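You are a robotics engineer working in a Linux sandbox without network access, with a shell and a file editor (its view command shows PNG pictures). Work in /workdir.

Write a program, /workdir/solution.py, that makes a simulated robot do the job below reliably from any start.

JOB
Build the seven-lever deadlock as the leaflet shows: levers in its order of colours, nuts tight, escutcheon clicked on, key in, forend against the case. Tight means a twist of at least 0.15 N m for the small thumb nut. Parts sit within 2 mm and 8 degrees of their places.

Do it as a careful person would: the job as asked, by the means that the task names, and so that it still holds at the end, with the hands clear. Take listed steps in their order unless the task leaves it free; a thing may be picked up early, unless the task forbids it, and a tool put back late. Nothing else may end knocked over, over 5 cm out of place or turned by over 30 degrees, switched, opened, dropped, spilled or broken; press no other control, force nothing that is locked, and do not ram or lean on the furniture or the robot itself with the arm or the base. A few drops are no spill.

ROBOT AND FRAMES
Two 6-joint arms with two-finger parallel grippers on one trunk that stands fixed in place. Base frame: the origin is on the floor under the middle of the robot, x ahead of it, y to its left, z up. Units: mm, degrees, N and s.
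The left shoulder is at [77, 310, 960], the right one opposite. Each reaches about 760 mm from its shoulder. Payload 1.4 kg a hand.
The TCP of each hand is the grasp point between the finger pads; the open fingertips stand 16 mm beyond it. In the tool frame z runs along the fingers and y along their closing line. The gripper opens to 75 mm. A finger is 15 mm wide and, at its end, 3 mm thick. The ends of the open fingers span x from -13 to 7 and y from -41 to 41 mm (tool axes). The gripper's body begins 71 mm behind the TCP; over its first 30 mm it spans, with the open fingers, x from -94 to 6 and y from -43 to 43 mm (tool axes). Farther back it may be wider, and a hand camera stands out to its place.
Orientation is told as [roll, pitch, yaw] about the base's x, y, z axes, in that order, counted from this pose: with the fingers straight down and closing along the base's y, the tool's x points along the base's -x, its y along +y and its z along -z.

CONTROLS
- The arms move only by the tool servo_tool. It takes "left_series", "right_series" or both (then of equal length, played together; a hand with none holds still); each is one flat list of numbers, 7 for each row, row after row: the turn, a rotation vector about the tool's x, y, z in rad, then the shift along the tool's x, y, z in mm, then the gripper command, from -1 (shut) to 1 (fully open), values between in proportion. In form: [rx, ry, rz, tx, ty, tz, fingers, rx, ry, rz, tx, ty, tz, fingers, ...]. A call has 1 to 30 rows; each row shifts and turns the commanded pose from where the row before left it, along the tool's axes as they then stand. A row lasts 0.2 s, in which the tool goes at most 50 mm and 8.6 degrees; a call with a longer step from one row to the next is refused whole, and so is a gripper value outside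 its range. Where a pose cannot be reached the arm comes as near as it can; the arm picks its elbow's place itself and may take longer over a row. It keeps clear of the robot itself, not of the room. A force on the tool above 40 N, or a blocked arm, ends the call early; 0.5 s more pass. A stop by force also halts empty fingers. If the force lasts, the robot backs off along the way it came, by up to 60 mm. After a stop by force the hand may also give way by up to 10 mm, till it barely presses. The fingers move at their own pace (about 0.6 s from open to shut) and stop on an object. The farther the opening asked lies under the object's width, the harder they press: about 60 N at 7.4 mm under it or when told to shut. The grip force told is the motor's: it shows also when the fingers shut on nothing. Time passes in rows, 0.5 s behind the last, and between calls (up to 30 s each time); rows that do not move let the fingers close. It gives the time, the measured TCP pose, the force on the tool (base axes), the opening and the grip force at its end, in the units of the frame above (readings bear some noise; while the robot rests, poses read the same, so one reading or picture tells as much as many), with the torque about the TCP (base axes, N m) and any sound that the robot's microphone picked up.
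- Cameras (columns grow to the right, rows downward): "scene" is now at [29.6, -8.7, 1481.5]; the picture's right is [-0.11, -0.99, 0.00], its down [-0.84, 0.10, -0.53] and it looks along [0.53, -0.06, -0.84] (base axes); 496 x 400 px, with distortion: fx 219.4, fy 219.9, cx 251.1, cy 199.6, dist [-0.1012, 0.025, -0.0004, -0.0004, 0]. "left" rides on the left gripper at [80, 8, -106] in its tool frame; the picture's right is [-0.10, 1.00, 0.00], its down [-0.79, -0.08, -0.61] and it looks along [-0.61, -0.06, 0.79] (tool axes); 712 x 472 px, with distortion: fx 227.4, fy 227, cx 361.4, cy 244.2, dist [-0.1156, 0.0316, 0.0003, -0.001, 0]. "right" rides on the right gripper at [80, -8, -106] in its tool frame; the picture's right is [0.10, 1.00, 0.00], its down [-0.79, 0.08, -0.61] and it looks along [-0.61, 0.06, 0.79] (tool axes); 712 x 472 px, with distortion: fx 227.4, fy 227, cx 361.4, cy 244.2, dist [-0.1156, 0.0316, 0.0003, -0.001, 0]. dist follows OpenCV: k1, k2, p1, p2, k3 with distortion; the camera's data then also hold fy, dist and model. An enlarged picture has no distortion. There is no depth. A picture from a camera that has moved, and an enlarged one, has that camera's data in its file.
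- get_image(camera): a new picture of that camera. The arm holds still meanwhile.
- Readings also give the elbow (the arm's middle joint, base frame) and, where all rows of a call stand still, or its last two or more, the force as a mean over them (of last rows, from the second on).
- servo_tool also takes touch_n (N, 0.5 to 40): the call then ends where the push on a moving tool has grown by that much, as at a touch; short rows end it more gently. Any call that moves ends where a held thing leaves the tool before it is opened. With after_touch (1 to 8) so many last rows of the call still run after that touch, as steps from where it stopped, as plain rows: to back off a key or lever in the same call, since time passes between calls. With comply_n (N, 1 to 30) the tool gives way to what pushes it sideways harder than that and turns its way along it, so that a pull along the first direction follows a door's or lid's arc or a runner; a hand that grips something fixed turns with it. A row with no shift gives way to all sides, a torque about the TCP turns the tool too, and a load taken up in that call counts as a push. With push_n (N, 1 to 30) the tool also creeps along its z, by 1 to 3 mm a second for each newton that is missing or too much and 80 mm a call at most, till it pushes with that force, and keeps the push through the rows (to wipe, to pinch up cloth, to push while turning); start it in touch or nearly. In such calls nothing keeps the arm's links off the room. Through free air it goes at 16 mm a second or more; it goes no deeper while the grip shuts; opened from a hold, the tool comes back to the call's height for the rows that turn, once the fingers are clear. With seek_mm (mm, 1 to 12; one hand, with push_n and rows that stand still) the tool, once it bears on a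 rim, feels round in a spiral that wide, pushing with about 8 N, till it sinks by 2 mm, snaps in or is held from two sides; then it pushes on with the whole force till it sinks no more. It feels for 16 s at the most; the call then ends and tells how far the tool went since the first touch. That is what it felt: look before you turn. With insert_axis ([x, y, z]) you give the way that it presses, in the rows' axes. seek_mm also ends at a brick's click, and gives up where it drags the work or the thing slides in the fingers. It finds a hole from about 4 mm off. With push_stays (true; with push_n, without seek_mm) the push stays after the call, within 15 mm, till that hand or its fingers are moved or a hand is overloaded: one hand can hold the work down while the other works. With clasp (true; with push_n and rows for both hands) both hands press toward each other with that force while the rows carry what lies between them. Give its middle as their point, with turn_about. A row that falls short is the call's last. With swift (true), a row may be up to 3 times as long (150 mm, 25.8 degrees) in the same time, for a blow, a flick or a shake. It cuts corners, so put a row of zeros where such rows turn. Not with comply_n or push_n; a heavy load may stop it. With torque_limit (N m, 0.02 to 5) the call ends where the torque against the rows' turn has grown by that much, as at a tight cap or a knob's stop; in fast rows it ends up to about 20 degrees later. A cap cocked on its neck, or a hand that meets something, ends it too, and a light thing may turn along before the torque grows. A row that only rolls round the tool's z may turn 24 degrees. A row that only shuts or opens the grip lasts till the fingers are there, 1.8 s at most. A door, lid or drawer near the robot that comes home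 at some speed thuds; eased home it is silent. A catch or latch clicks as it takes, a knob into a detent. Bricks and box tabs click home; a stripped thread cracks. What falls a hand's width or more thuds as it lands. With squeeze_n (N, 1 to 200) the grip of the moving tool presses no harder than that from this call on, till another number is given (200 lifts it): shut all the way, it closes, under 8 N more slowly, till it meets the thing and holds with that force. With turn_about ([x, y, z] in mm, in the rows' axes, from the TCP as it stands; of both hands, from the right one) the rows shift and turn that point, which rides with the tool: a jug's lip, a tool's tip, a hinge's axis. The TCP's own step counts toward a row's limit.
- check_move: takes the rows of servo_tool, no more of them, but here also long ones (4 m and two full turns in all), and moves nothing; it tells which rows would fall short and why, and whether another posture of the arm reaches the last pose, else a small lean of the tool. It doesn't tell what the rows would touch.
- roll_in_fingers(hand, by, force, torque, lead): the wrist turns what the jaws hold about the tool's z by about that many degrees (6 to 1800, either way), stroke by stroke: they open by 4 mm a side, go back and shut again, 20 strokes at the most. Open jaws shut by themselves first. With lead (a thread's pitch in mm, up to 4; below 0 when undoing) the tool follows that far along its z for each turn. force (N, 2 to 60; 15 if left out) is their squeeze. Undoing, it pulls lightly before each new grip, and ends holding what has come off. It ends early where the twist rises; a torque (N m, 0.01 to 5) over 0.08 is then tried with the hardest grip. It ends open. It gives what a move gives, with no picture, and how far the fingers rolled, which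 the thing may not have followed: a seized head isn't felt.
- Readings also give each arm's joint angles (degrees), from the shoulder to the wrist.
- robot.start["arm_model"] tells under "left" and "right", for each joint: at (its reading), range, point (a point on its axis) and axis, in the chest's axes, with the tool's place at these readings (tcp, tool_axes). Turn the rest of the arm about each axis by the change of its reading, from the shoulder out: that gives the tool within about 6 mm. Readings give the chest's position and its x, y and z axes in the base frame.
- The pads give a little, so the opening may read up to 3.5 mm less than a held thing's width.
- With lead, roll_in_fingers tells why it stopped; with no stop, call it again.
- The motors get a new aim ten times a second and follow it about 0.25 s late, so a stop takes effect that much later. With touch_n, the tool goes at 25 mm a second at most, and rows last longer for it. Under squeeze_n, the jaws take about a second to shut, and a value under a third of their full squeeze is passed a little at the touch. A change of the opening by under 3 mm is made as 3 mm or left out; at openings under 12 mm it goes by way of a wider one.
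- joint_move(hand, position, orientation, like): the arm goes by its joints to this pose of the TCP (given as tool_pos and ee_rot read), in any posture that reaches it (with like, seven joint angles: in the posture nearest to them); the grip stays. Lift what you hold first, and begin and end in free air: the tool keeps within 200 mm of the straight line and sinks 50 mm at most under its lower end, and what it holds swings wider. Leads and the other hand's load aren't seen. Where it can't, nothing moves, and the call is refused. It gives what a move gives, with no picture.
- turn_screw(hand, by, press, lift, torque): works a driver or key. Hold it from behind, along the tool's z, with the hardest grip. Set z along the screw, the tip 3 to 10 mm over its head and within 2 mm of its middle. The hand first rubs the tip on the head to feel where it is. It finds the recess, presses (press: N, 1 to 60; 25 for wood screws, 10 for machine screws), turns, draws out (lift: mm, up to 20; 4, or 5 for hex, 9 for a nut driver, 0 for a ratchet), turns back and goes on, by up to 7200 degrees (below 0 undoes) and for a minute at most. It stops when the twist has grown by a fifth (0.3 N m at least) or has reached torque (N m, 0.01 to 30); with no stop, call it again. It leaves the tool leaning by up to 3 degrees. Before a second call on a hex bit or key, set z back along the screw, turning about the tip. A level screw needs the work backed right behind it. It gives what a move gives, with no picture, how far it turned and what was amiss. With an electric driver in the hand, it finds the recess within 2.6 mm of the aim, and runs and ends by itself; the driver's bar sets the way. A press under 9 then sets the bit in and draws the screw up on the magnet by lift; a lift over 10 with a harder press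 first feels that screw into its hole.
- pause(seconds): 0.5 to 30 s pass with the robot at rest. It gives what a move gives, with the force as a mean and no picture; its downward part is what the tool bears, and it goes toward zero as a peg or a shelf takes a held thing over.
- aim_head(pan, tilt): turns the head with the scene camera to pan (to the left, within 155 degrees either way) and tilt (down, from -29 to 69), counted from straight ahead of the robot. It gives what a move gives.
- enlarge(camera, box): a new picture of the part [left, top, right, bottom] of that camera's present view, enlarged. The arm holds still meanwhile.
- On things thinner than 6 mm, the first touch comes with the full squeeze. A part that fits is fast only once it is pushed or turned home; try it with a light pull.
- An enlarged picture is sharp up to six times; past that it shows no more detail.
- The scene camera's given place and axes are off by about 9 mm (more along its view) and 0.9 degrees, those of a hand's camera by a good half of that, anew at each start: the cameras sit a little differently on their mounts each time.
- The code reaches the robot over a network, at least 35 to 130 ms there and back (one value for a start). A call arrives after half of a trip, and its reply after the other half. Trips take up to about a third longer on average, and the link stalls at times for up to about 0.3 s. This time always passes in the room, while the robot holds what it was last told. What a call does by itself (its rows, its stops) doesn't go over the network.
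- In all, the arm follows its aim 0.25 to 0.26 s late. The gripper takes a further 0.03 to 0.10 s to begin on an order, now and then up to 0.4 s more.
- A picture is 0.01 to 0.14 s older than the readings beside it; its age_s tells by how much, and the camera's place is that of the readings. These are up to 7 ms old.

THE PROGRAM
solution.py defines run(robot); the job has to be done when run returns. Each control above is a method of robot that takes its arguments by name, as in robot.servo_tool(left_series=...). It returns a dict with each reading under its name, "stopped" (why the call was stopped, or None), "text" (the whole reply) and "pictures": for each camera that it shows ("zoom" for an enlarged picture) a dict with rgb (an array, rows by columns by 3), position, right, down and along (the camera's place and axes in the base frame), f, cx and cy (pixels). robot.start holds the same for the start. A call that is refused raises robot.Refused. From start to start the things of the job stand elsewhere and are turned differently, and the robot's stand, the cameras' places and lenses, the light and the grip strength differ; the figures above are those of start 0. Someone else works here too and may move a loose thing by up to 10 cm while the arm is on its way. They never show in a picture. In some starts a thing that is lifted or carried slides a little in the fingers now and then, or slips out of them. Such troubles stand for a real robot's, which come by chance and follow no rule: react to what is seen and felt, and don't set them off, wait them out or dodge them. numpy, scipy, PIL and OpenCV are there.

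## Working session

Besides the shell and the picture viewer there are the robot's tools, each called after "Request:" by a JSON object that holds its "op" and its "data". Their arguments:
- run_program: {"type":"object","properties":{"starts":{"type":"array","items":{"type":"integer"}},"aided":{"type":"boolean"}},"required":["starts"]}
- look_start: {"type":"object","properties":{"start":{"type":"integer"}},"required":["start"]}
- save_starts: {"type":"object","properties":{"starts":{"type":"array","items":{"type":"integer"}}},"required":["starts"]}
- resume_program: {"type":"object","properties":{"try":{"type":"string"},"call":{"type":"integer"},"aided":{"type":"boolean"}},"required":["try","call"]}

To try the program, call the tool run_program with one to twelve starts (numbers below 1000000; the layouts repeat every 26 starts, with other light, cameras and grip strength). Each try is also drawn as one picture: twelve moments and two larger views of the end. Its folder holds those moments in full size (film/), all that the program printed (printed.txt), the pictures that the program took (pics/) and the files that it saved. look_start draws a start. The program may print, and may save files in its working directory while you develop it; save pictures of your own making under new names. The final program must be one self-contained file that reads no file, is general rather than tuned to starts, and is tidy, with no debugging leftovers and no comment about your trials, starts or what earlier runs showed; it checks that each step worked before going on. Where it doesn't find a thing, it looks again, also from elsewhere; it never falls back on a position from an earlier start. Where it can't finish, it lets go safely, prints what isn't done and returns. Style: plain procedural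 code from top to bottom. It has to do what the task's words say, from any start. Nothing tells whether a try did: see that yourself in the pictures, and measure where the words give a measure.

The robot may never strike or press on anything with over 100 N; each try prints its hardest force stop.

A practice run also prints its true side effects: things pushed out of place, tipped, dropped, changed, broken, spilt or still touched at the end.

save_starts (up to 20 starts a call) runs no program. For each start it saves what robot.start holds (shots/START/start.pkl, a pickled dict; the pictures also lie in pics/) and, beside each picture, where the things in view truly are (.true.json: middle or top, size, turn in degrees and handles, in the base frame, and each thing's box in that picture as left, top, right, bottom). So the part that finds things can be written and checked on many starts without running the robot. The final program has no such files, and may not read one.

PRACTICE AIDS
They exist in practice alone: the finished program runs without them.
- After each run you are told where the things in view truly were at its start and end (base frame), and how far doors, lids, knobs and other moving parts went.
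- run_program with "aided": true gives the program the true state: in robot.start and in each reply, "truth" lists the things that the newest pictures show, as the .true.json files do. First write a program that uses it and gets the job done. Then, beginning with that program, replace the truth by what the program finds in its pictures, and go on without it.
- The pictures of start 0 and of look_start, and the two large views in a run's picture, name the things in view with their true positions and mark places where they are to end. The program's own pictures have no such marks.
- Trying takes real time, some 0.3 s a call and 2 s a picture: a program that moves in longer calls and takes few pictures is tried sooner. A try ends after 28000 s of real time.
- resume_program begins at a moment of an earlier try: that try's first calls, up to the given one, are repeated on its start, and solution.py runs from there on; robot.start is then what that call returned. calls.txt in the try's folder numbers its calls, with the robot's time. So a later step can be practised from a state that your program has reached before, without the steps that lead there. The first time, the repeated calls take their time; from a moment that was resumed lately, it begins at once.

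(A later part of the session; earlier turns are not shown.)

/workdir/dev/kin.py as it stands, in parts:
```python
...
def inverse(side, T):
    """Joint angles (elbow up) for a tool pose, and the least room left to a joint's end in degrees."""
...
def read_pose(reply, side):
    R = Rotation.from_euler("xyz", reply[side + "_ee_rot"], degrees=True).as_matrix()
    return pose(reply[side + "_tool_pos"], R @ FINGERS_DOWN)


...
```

View /workdir/pics/m.png

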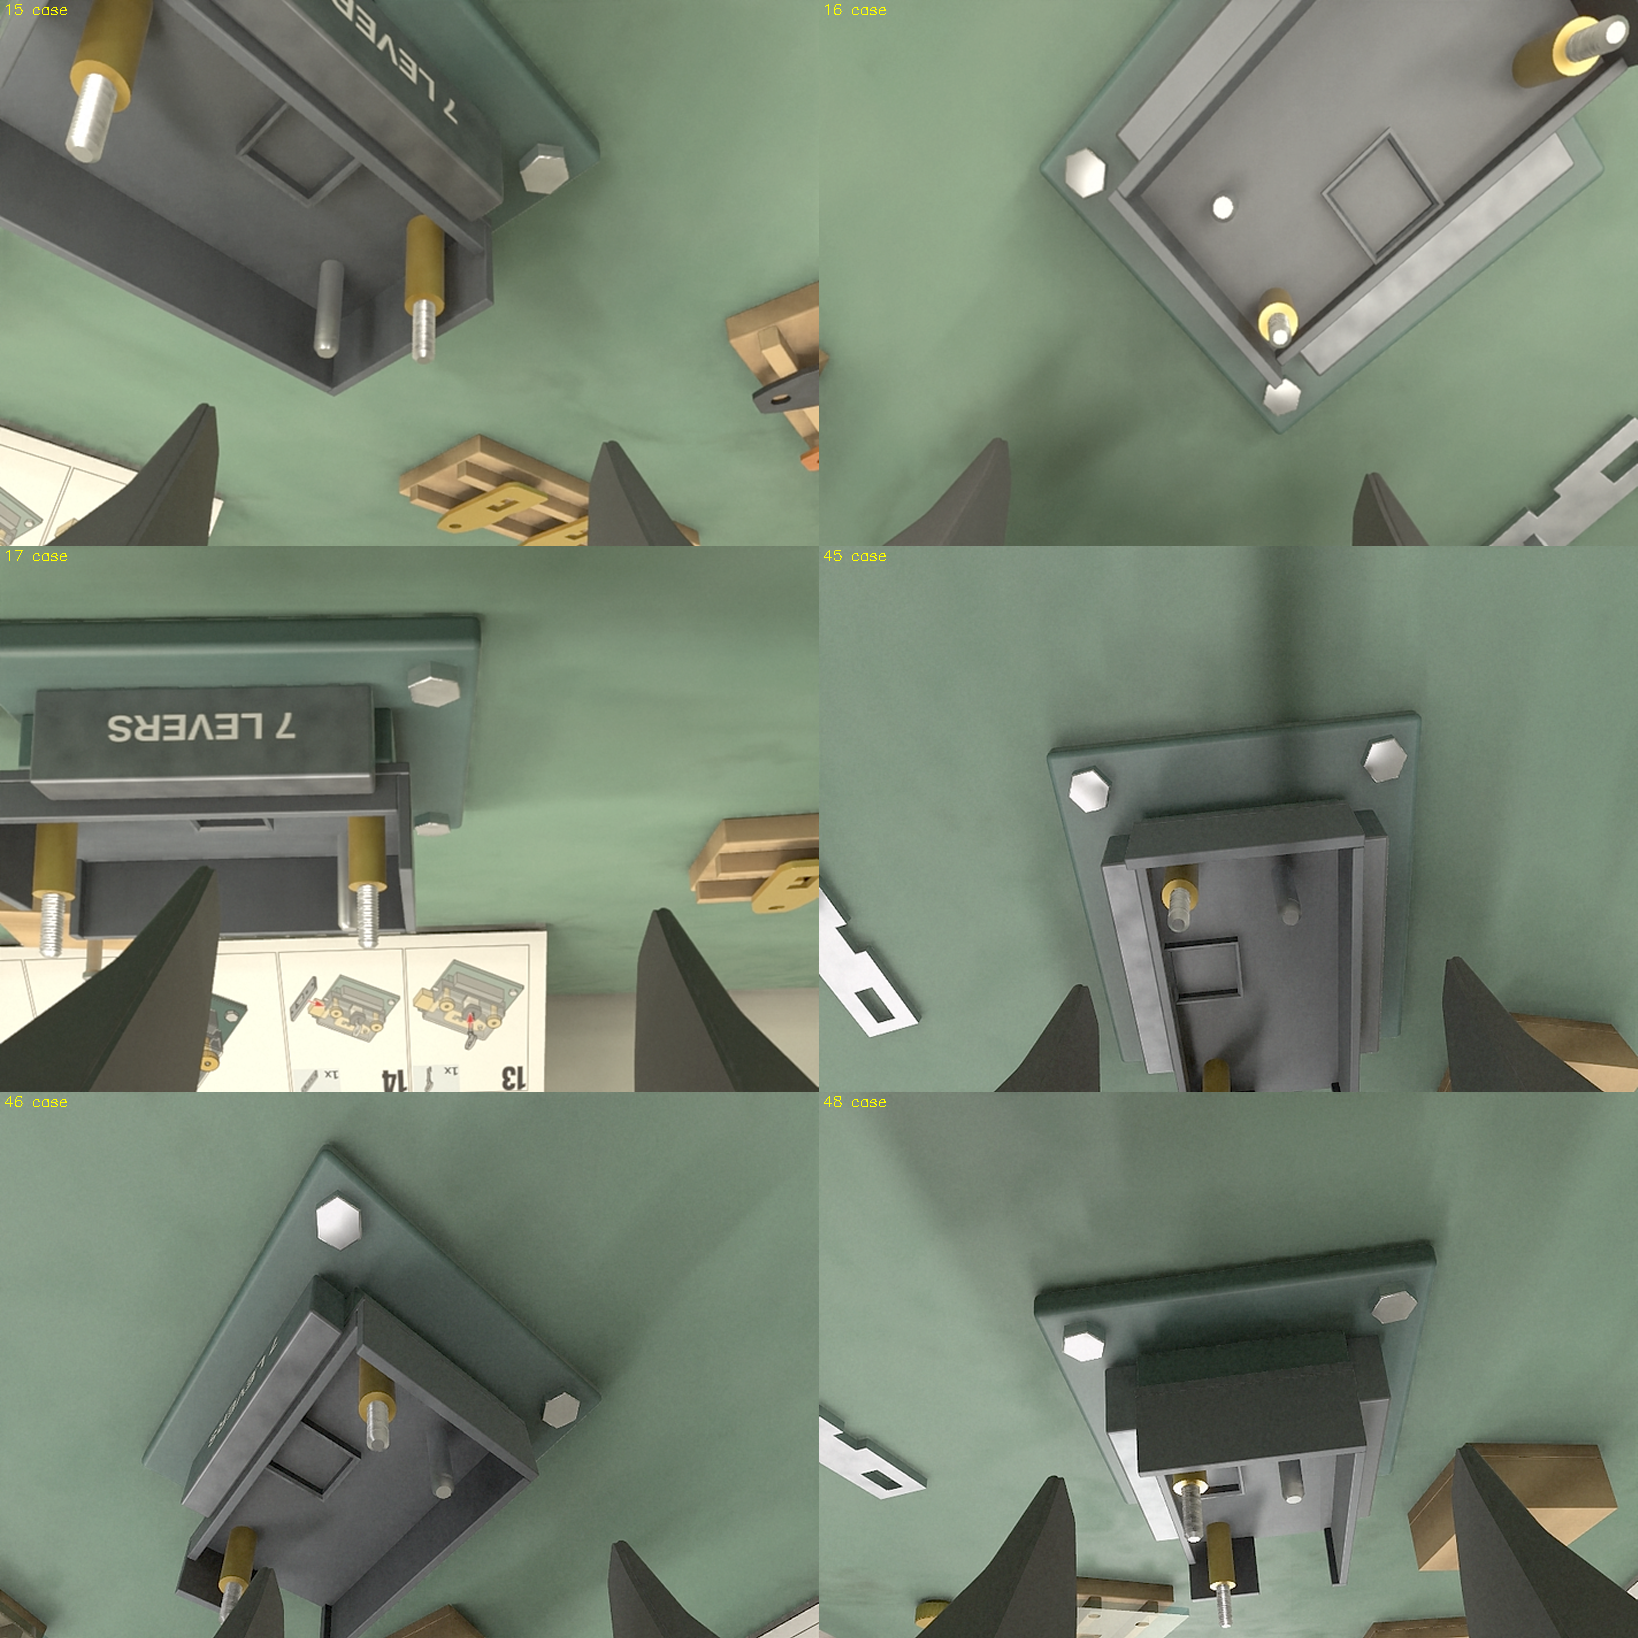

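View /workdir/pics/m2.png

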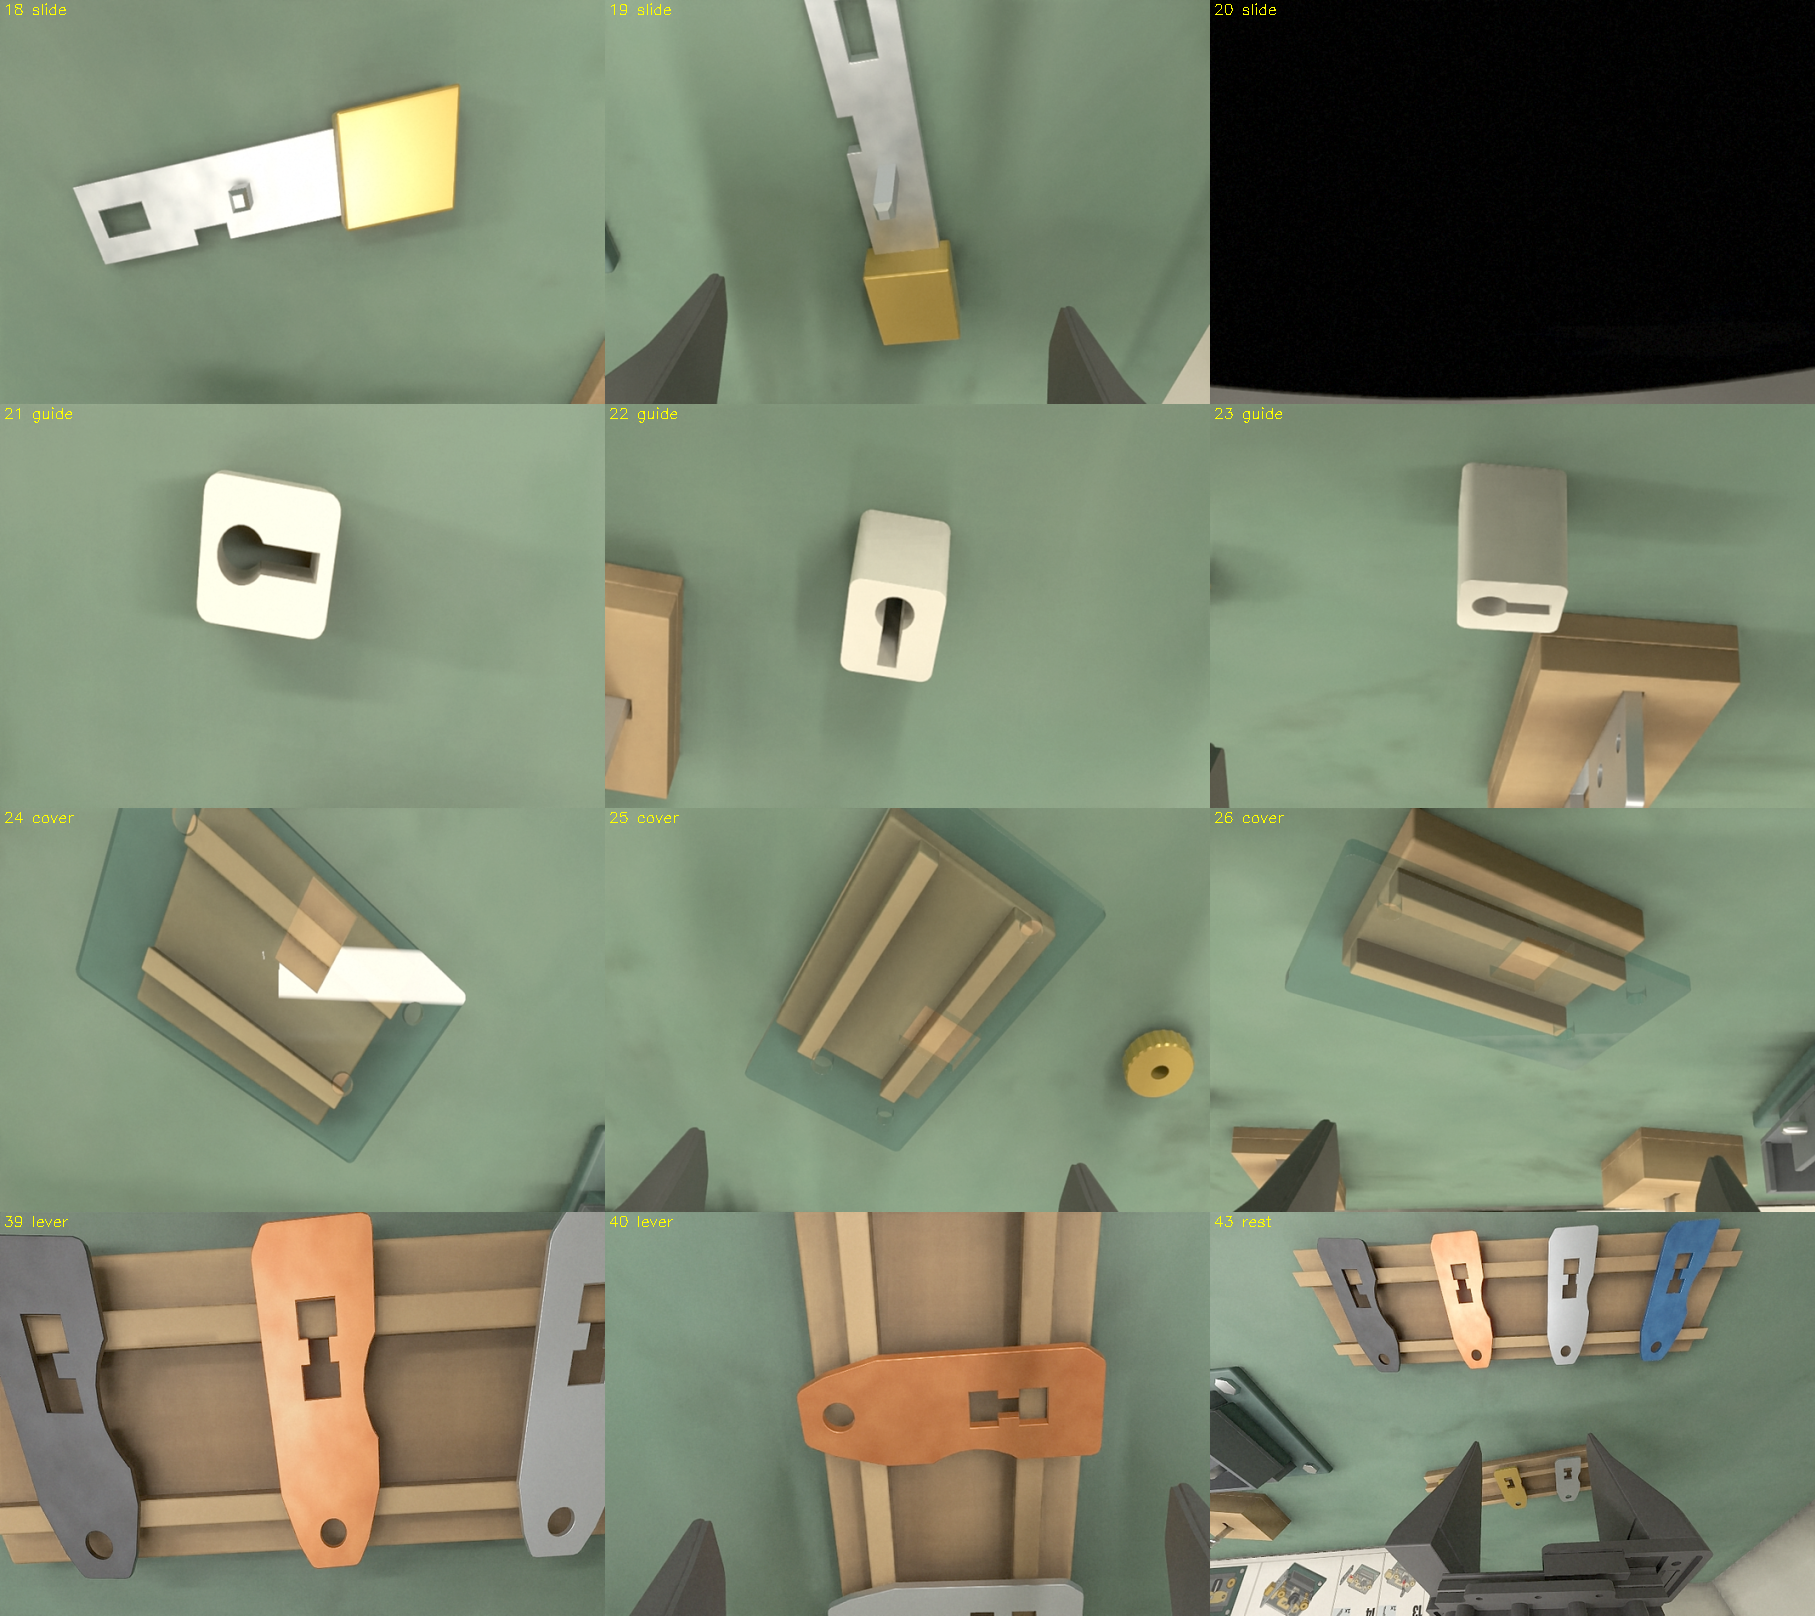

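View /workdir/pics/m3.png

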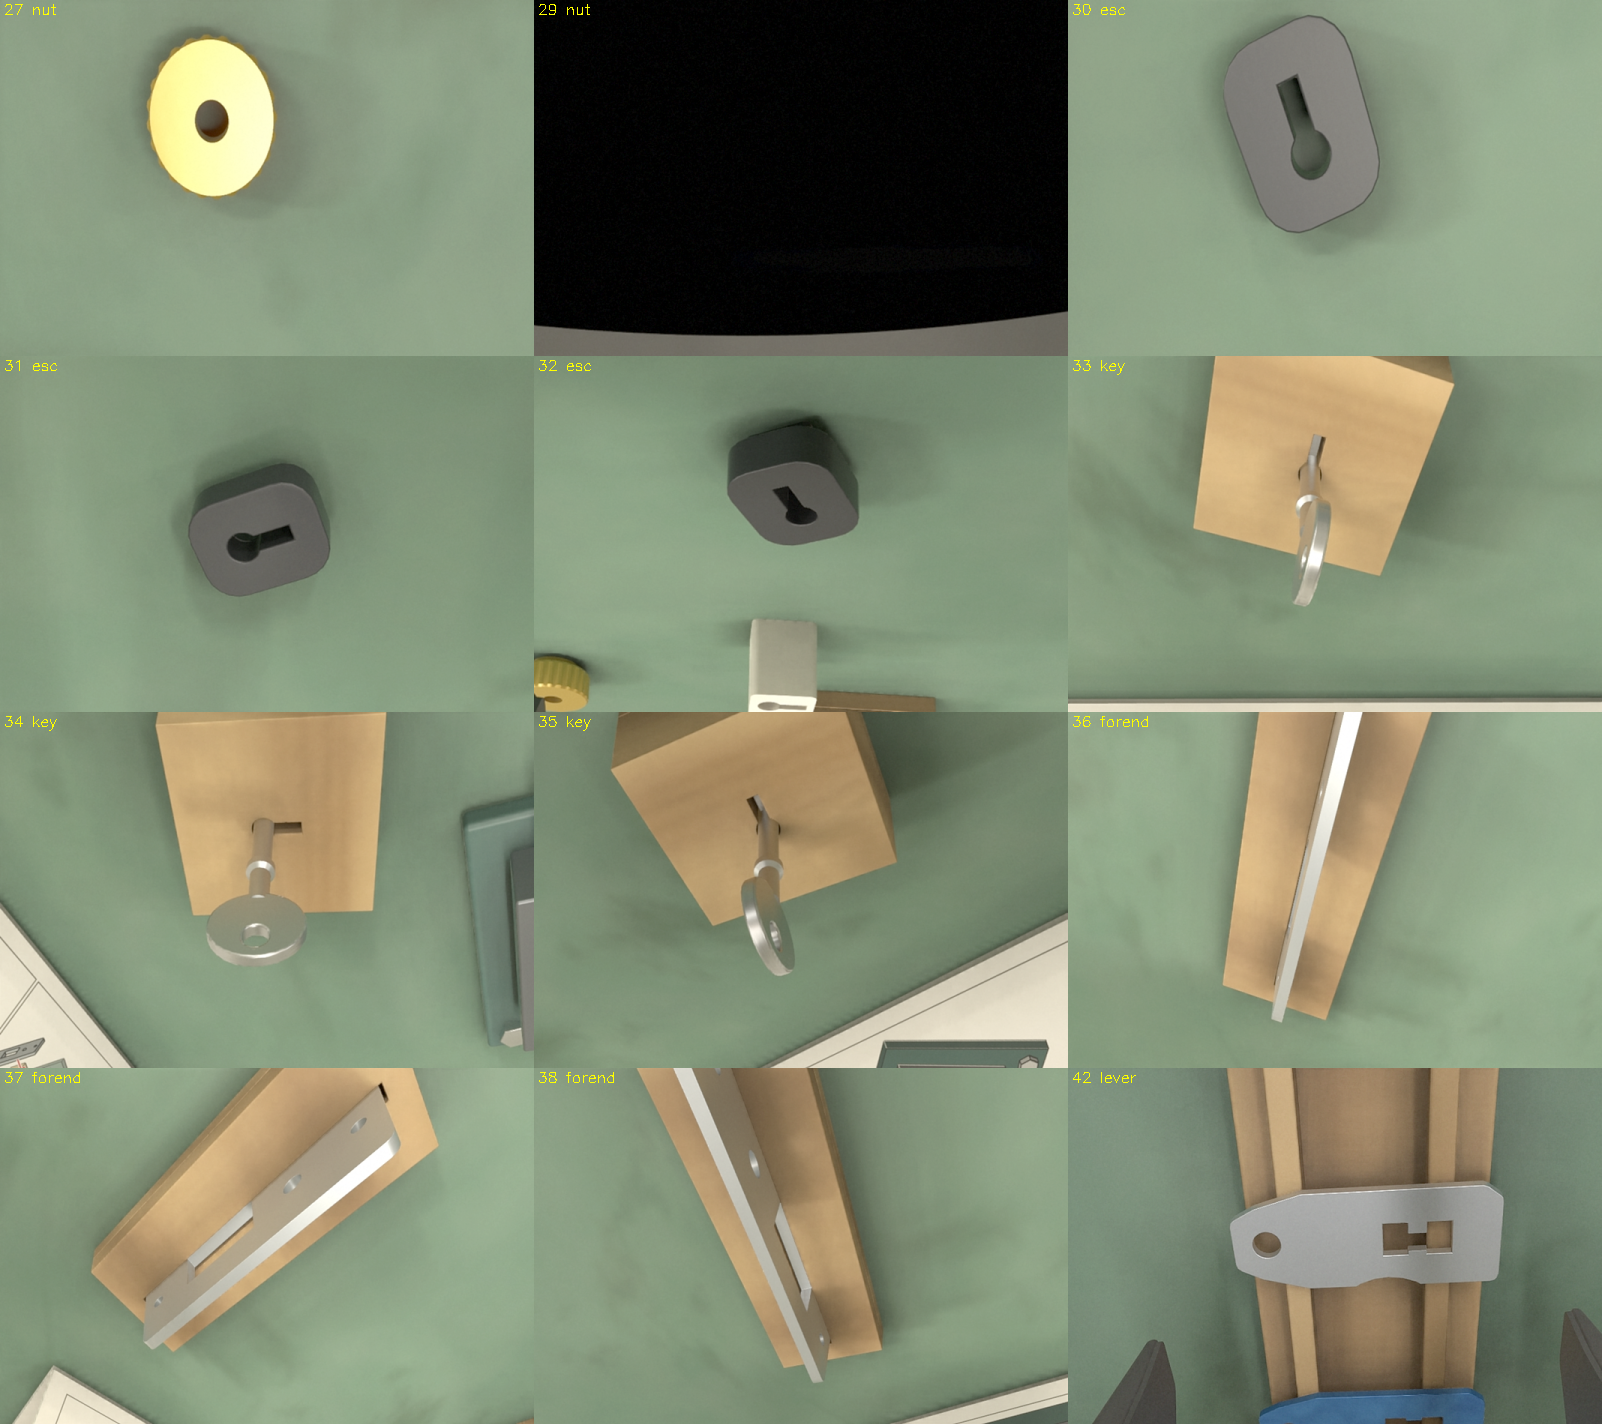

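```bash
cd /workdir; cat > dev/t4.py <<'E'
import pickle,sys
sys.path.insert(0,'/workdir/dev')
from kin import *
np.set_printoptions(precision=2,suppress=True,linewidth=170,sign=' ',floatmode='fixed')
L=[e for e in pickle.load(open('/workdir/runs/006_start4/log.pkl','rb')) if e['kind']=='move']
s='left';pc=pm=None;k=0
for e in L:
    if e['tag']=='dyn' or e['tag']=='case':
        if e['tag']=='case' and e['cmd']['left'][2,3]>950: continue
        qc=inverse(s,e['cmd'][s])[0]; T=read_pose(e['r'],s); qm=0.5*(inverse(s,T)[0]+np.delete(e['r'][s+'_joint angles'],2))
        if pc is not None and k<34: print(e['n'],'dcmd',qc-pc,'dm',qm-pm,'lag',qc-qm,np.round(e['cmd'][s][:3,3]-T[:3,3],1)) if e['tag']=='dyn' else print('lag',qc-qm)
        pc,pm=qc,qm;k+=1
E
python3 dev/t4.py
```

```text
lag [-0.13  0.23  0.21 -0.12 -0.01  0.19]
lag [ 0.09  0.43  0.31 -0.29  0.11 -0.35]
lag [-0.05  0.01  0.59 -0.68 -0.19  0.53]
lag [ 0.12  0.33  0.34 -0.27  0.23  0.43]
1 dcmd [ 0.00  0.01 -0.13  0.12  0.00  0.00] dm [ 0.00  0.00  0.00  0.00  0.00  0.00] lag [ 0.12  0.34  0.21 -0.15  0.23  0.44] [-1.40 -0.10 -3.30]
3 dcmd [ 0.01 -1.33  0.73  0.60  0.00  0.01] dm [-0.05 -0.43  0.79  0.30  0.00 -0.01] lag [ 0.18 -0.56  0.16  0.15  0.22  0.46] [-0.80 -0.60  3.50]
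1 dcmd [ 0.44  0.32 -0.02 -0.31  0.08  0.43] dm [ 0.43  0.02  0.02 -0.04  0.03  0.33] lag [ 0.19 -0.25  0.11 -0.12  0.27  0.56] [-0.20 -0.80  1.20]
1 dcmd [ 0.52 -1.05  2.87 -1.84  0.09  0.51] dm [ 0.54 -0.88  2.84 -1.71  0.07  0.59] lag [ 0.17 -0.42  0.14 -0.24  0.28  0.49] [ 0.50 -1.40  2.60]
1 dcmd [ 0.09 -0.04 -0.17  0.20  0.02  0.09] dm [ 0.13 -0.03  0.10 -0.06  0.01  0.17] lag [ 0.13 -0.42 -0.12  0.02  0.29  0.40] [ 1.10 -1.30  3.90]
1 dcmd [-0.27 -0.04  0.33 -0.28 -0.05 -0.27] dm [-0.30  0.02  0.01 -0.13 -0.02 -0.10] lag [ 0.16 -0.49  0.20 -0.12  0.26  0.23] [ 0.20 -0.80  2.80]
3 dcmd [-0.58  1.70 -1.84  0.15 -0.10 -0.57] dm [-0.24  0.78 -1.53  0.19  0.03 -0.28] lag [-0.18  0.42 -0.10 -0.16  0.13 -0.06] [ 1.10  1.20 -3.10]
1 dcmd [ 0.02 -0.19  1.07 -0.89  0.00  0.02] dm [ 0.02 -0.06  0.41 -0.60 -0.01  0.03] lag [-0.18  0.30  0.55 -0.45  0.15 -0.07] [-0.20  2.60 -4.70]
1 dcmd [-0.09 -0.15  0.01  0.14 -0.02 -0.09] dm [-0.08  0.00 -0.00  0.00 -0.01 -0.03] lag [-0.20  0.15  0.57 -0.31  0.14 -0.13] [-0.40  3.00 -3.60]
1 dcmd [ 0.10 -0.25 -0.06  0.30  0.02  0.10] dm [ 0.08 -0.07  0.11  0.01  0.01  0.03] lag [-0.18 -0.03  0.40 -0.02  0.15 -0.06] [-0.50  2.60 -1.50]
1 dcmd [-0.07 -0.37  0.31  0.07 -0.01 -0.07] dm [-0.09  0.01  0.35 -0.00 -0.03 -0.05] lag [-0.16 -0.41  0.36  0.05  0.17 -0.09] [-0.00  2.40  1.40]
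1 dcmd [ 0.02  0.17 -1.27  1.10  0.00  0.02] dm [-0.00  0.02 -0.44  1.02 -0.00 -0.01] lag [-0.14 -0.26 -0.47  0.13  0.17 -0.06] [ 2.80  0.10  3.80]
1 dcmd [-0.13  0.19 -0.35  0.16 -0.02 -0.13] dm [-0.10  0.05 -0.51  0.25  0.04 -0.05] lag [-0.17 -0.12 -0.31  0.04  0.11 -0.14] [ 2.50  0.50  2.40]
1 dcmd [-0.09  0.07  0.32 -0.39 -0.02 -0.09] dm [ 0.00 -0.05  0.08 -0.09 -0.01  0.00] lag [-0.27 -0.01 -0.07 -0.27  0.10 -0.24] [ 2.80  1.30  0.50]
1 dcmd [-0.27  0.26  0.29 -0.54 -0.05 -0.27] dm [-0.31  0.07  0.00 -0.37 -0.00 -0.30] lag [-0.23  0.19  0.22 -0.44  0.05 -0.20] [ 1.50  1.60 -2.40]
1 dcmd [ 0.30  0.02 -0.88  0.85  0.05  0.30] dm [ 0.30  0.04 -0.36  0.42  0.02  0.09] lag [-0.22  0.17 -0.30 -0.01  0.09  0.00] [ 2.10  1.00 -0.00]
3 dcmd [ 0.01  0.12 -1.11  0.99  0.00  0.01] dm [-0.18 -0.02 -1.07  0.89 -0.02 -0.08] lag [-0.03  0.31 -0.34  0.09  0.11  0.09] [ 1.00  0.20 -1.00]
3 dcmd [ 0.30  0.88 -1.52  0.63  0.05  0.30] dm [ 0.17  0.94 -1.68  0.59 -0.01  0.07] lag [ 0.10  0.25 -0.17  0.13  0.17  0.32] [-0.50 -0.40 -1.20]
3 dcmd [-0.03  0.07 -0.24  0.17 -0.01 -0.03] dm [-0.01  0.08 -0.26  0.24 -0.00 -0.01] lag [ 0.07  0.24 -0.15  0.06  0.17  0.29] [-0.40 -0.30 -1.40]
1 dcmd [-0.11 -0.55  1.06 -0.51 -0.02 -0.10] dm [-0.07 -0.05  0.25 -0.14  0.01 -0.02] lag [ 0.03 -0.26  0.67 -0.31  0.14  0.20] [-1.30  1.00 -0.90]
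3 dcmd [ 0.05  0.22 -0.20 -0.02  0.01  0.05] dm [ 0.02  0.02  0.14 -0.06  0.01  0.01] lag [ 0.07 -0.05  0.33 -0.27  0.14  0.24] [-0.50  0.20 -0.60]
3 dcmd [-0.01 -0.14  0.27 -0.13 -0.00 -0.01] dm [ 0.00  0.00  0.00  0.00  0.00  0.00] lag [ 0.05 -0.19  0.60 -0.40  0.14  0.22] [-0.90  0.60 -0.70]
3 dcmd [-0.05 -0.10  0.26 -0.16 -0.01 -0.05] dm [-0.01 -0.07  0.43 -0.22  0.01 -0.01] lag [ 0.01 -0.23  0.43 -0.34  0.12  0.19] [-0.20  0.40 -0.10]
3 dcmd [ 0.22  0.03 -0.13  0.09  0.04  0.21] dm [ 0.08  0.04 -0.02  0.04 -0.04  0.08] lag [ 0.14 -0.24  0.33 -0.29  0.19  0.32] [-0.40 -0.70  0.60]
1 dcmd [-0.00  0.15  0.01 -0.15 -0.00 -0.00] dm [ 0.00  0.00  0.00  0.00  0.00  0.00] lag [ 0.14 -0.09  0.34 -0.45  0.19  0.31] [-0.10 -0.80 -0.50]
1 dcmd [-0.27 -0.06  0.21 -0.14 -0.05 -0.27] dm [-0.09 -0.02  0.14 -0.22  0.04 -0.04] lag [-0.04 -0.13  0.40 -0.37  0.10  0.08] [ 0.20  0.60 -0.60]
3 dcmd [ 0.29  2.03 -2.87  0.84  0.05  0.29] dm [ 0.12  1.53 -2.15  0.41 -0.01  0.08] lag [ 0.13  0.37 -0.32  0.06  0.17  0.30] [ 0.20 -0.70 -1.20]
1 dcmd [ 0.01 -0.43  0.78 -0.35  0.00  0.01] dm [ 0.00 -0.00 -0.01  0.01  0.00  0.00] lag [ 0.14 -0.06  0.47 -0.31  0.17  0.31] [-1.20  0.10 -1.30]
1 dcmd [-0.06 -0.28  0.22  0.05 -0.01 -0.06] dm [-0.02 -0.04  0.40 -0.11  0.01 -0.03] lag [ 0.11 -0.29  0.29 -0.14  0.15  0.28] [-0.70 -0.30  0.90]
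```

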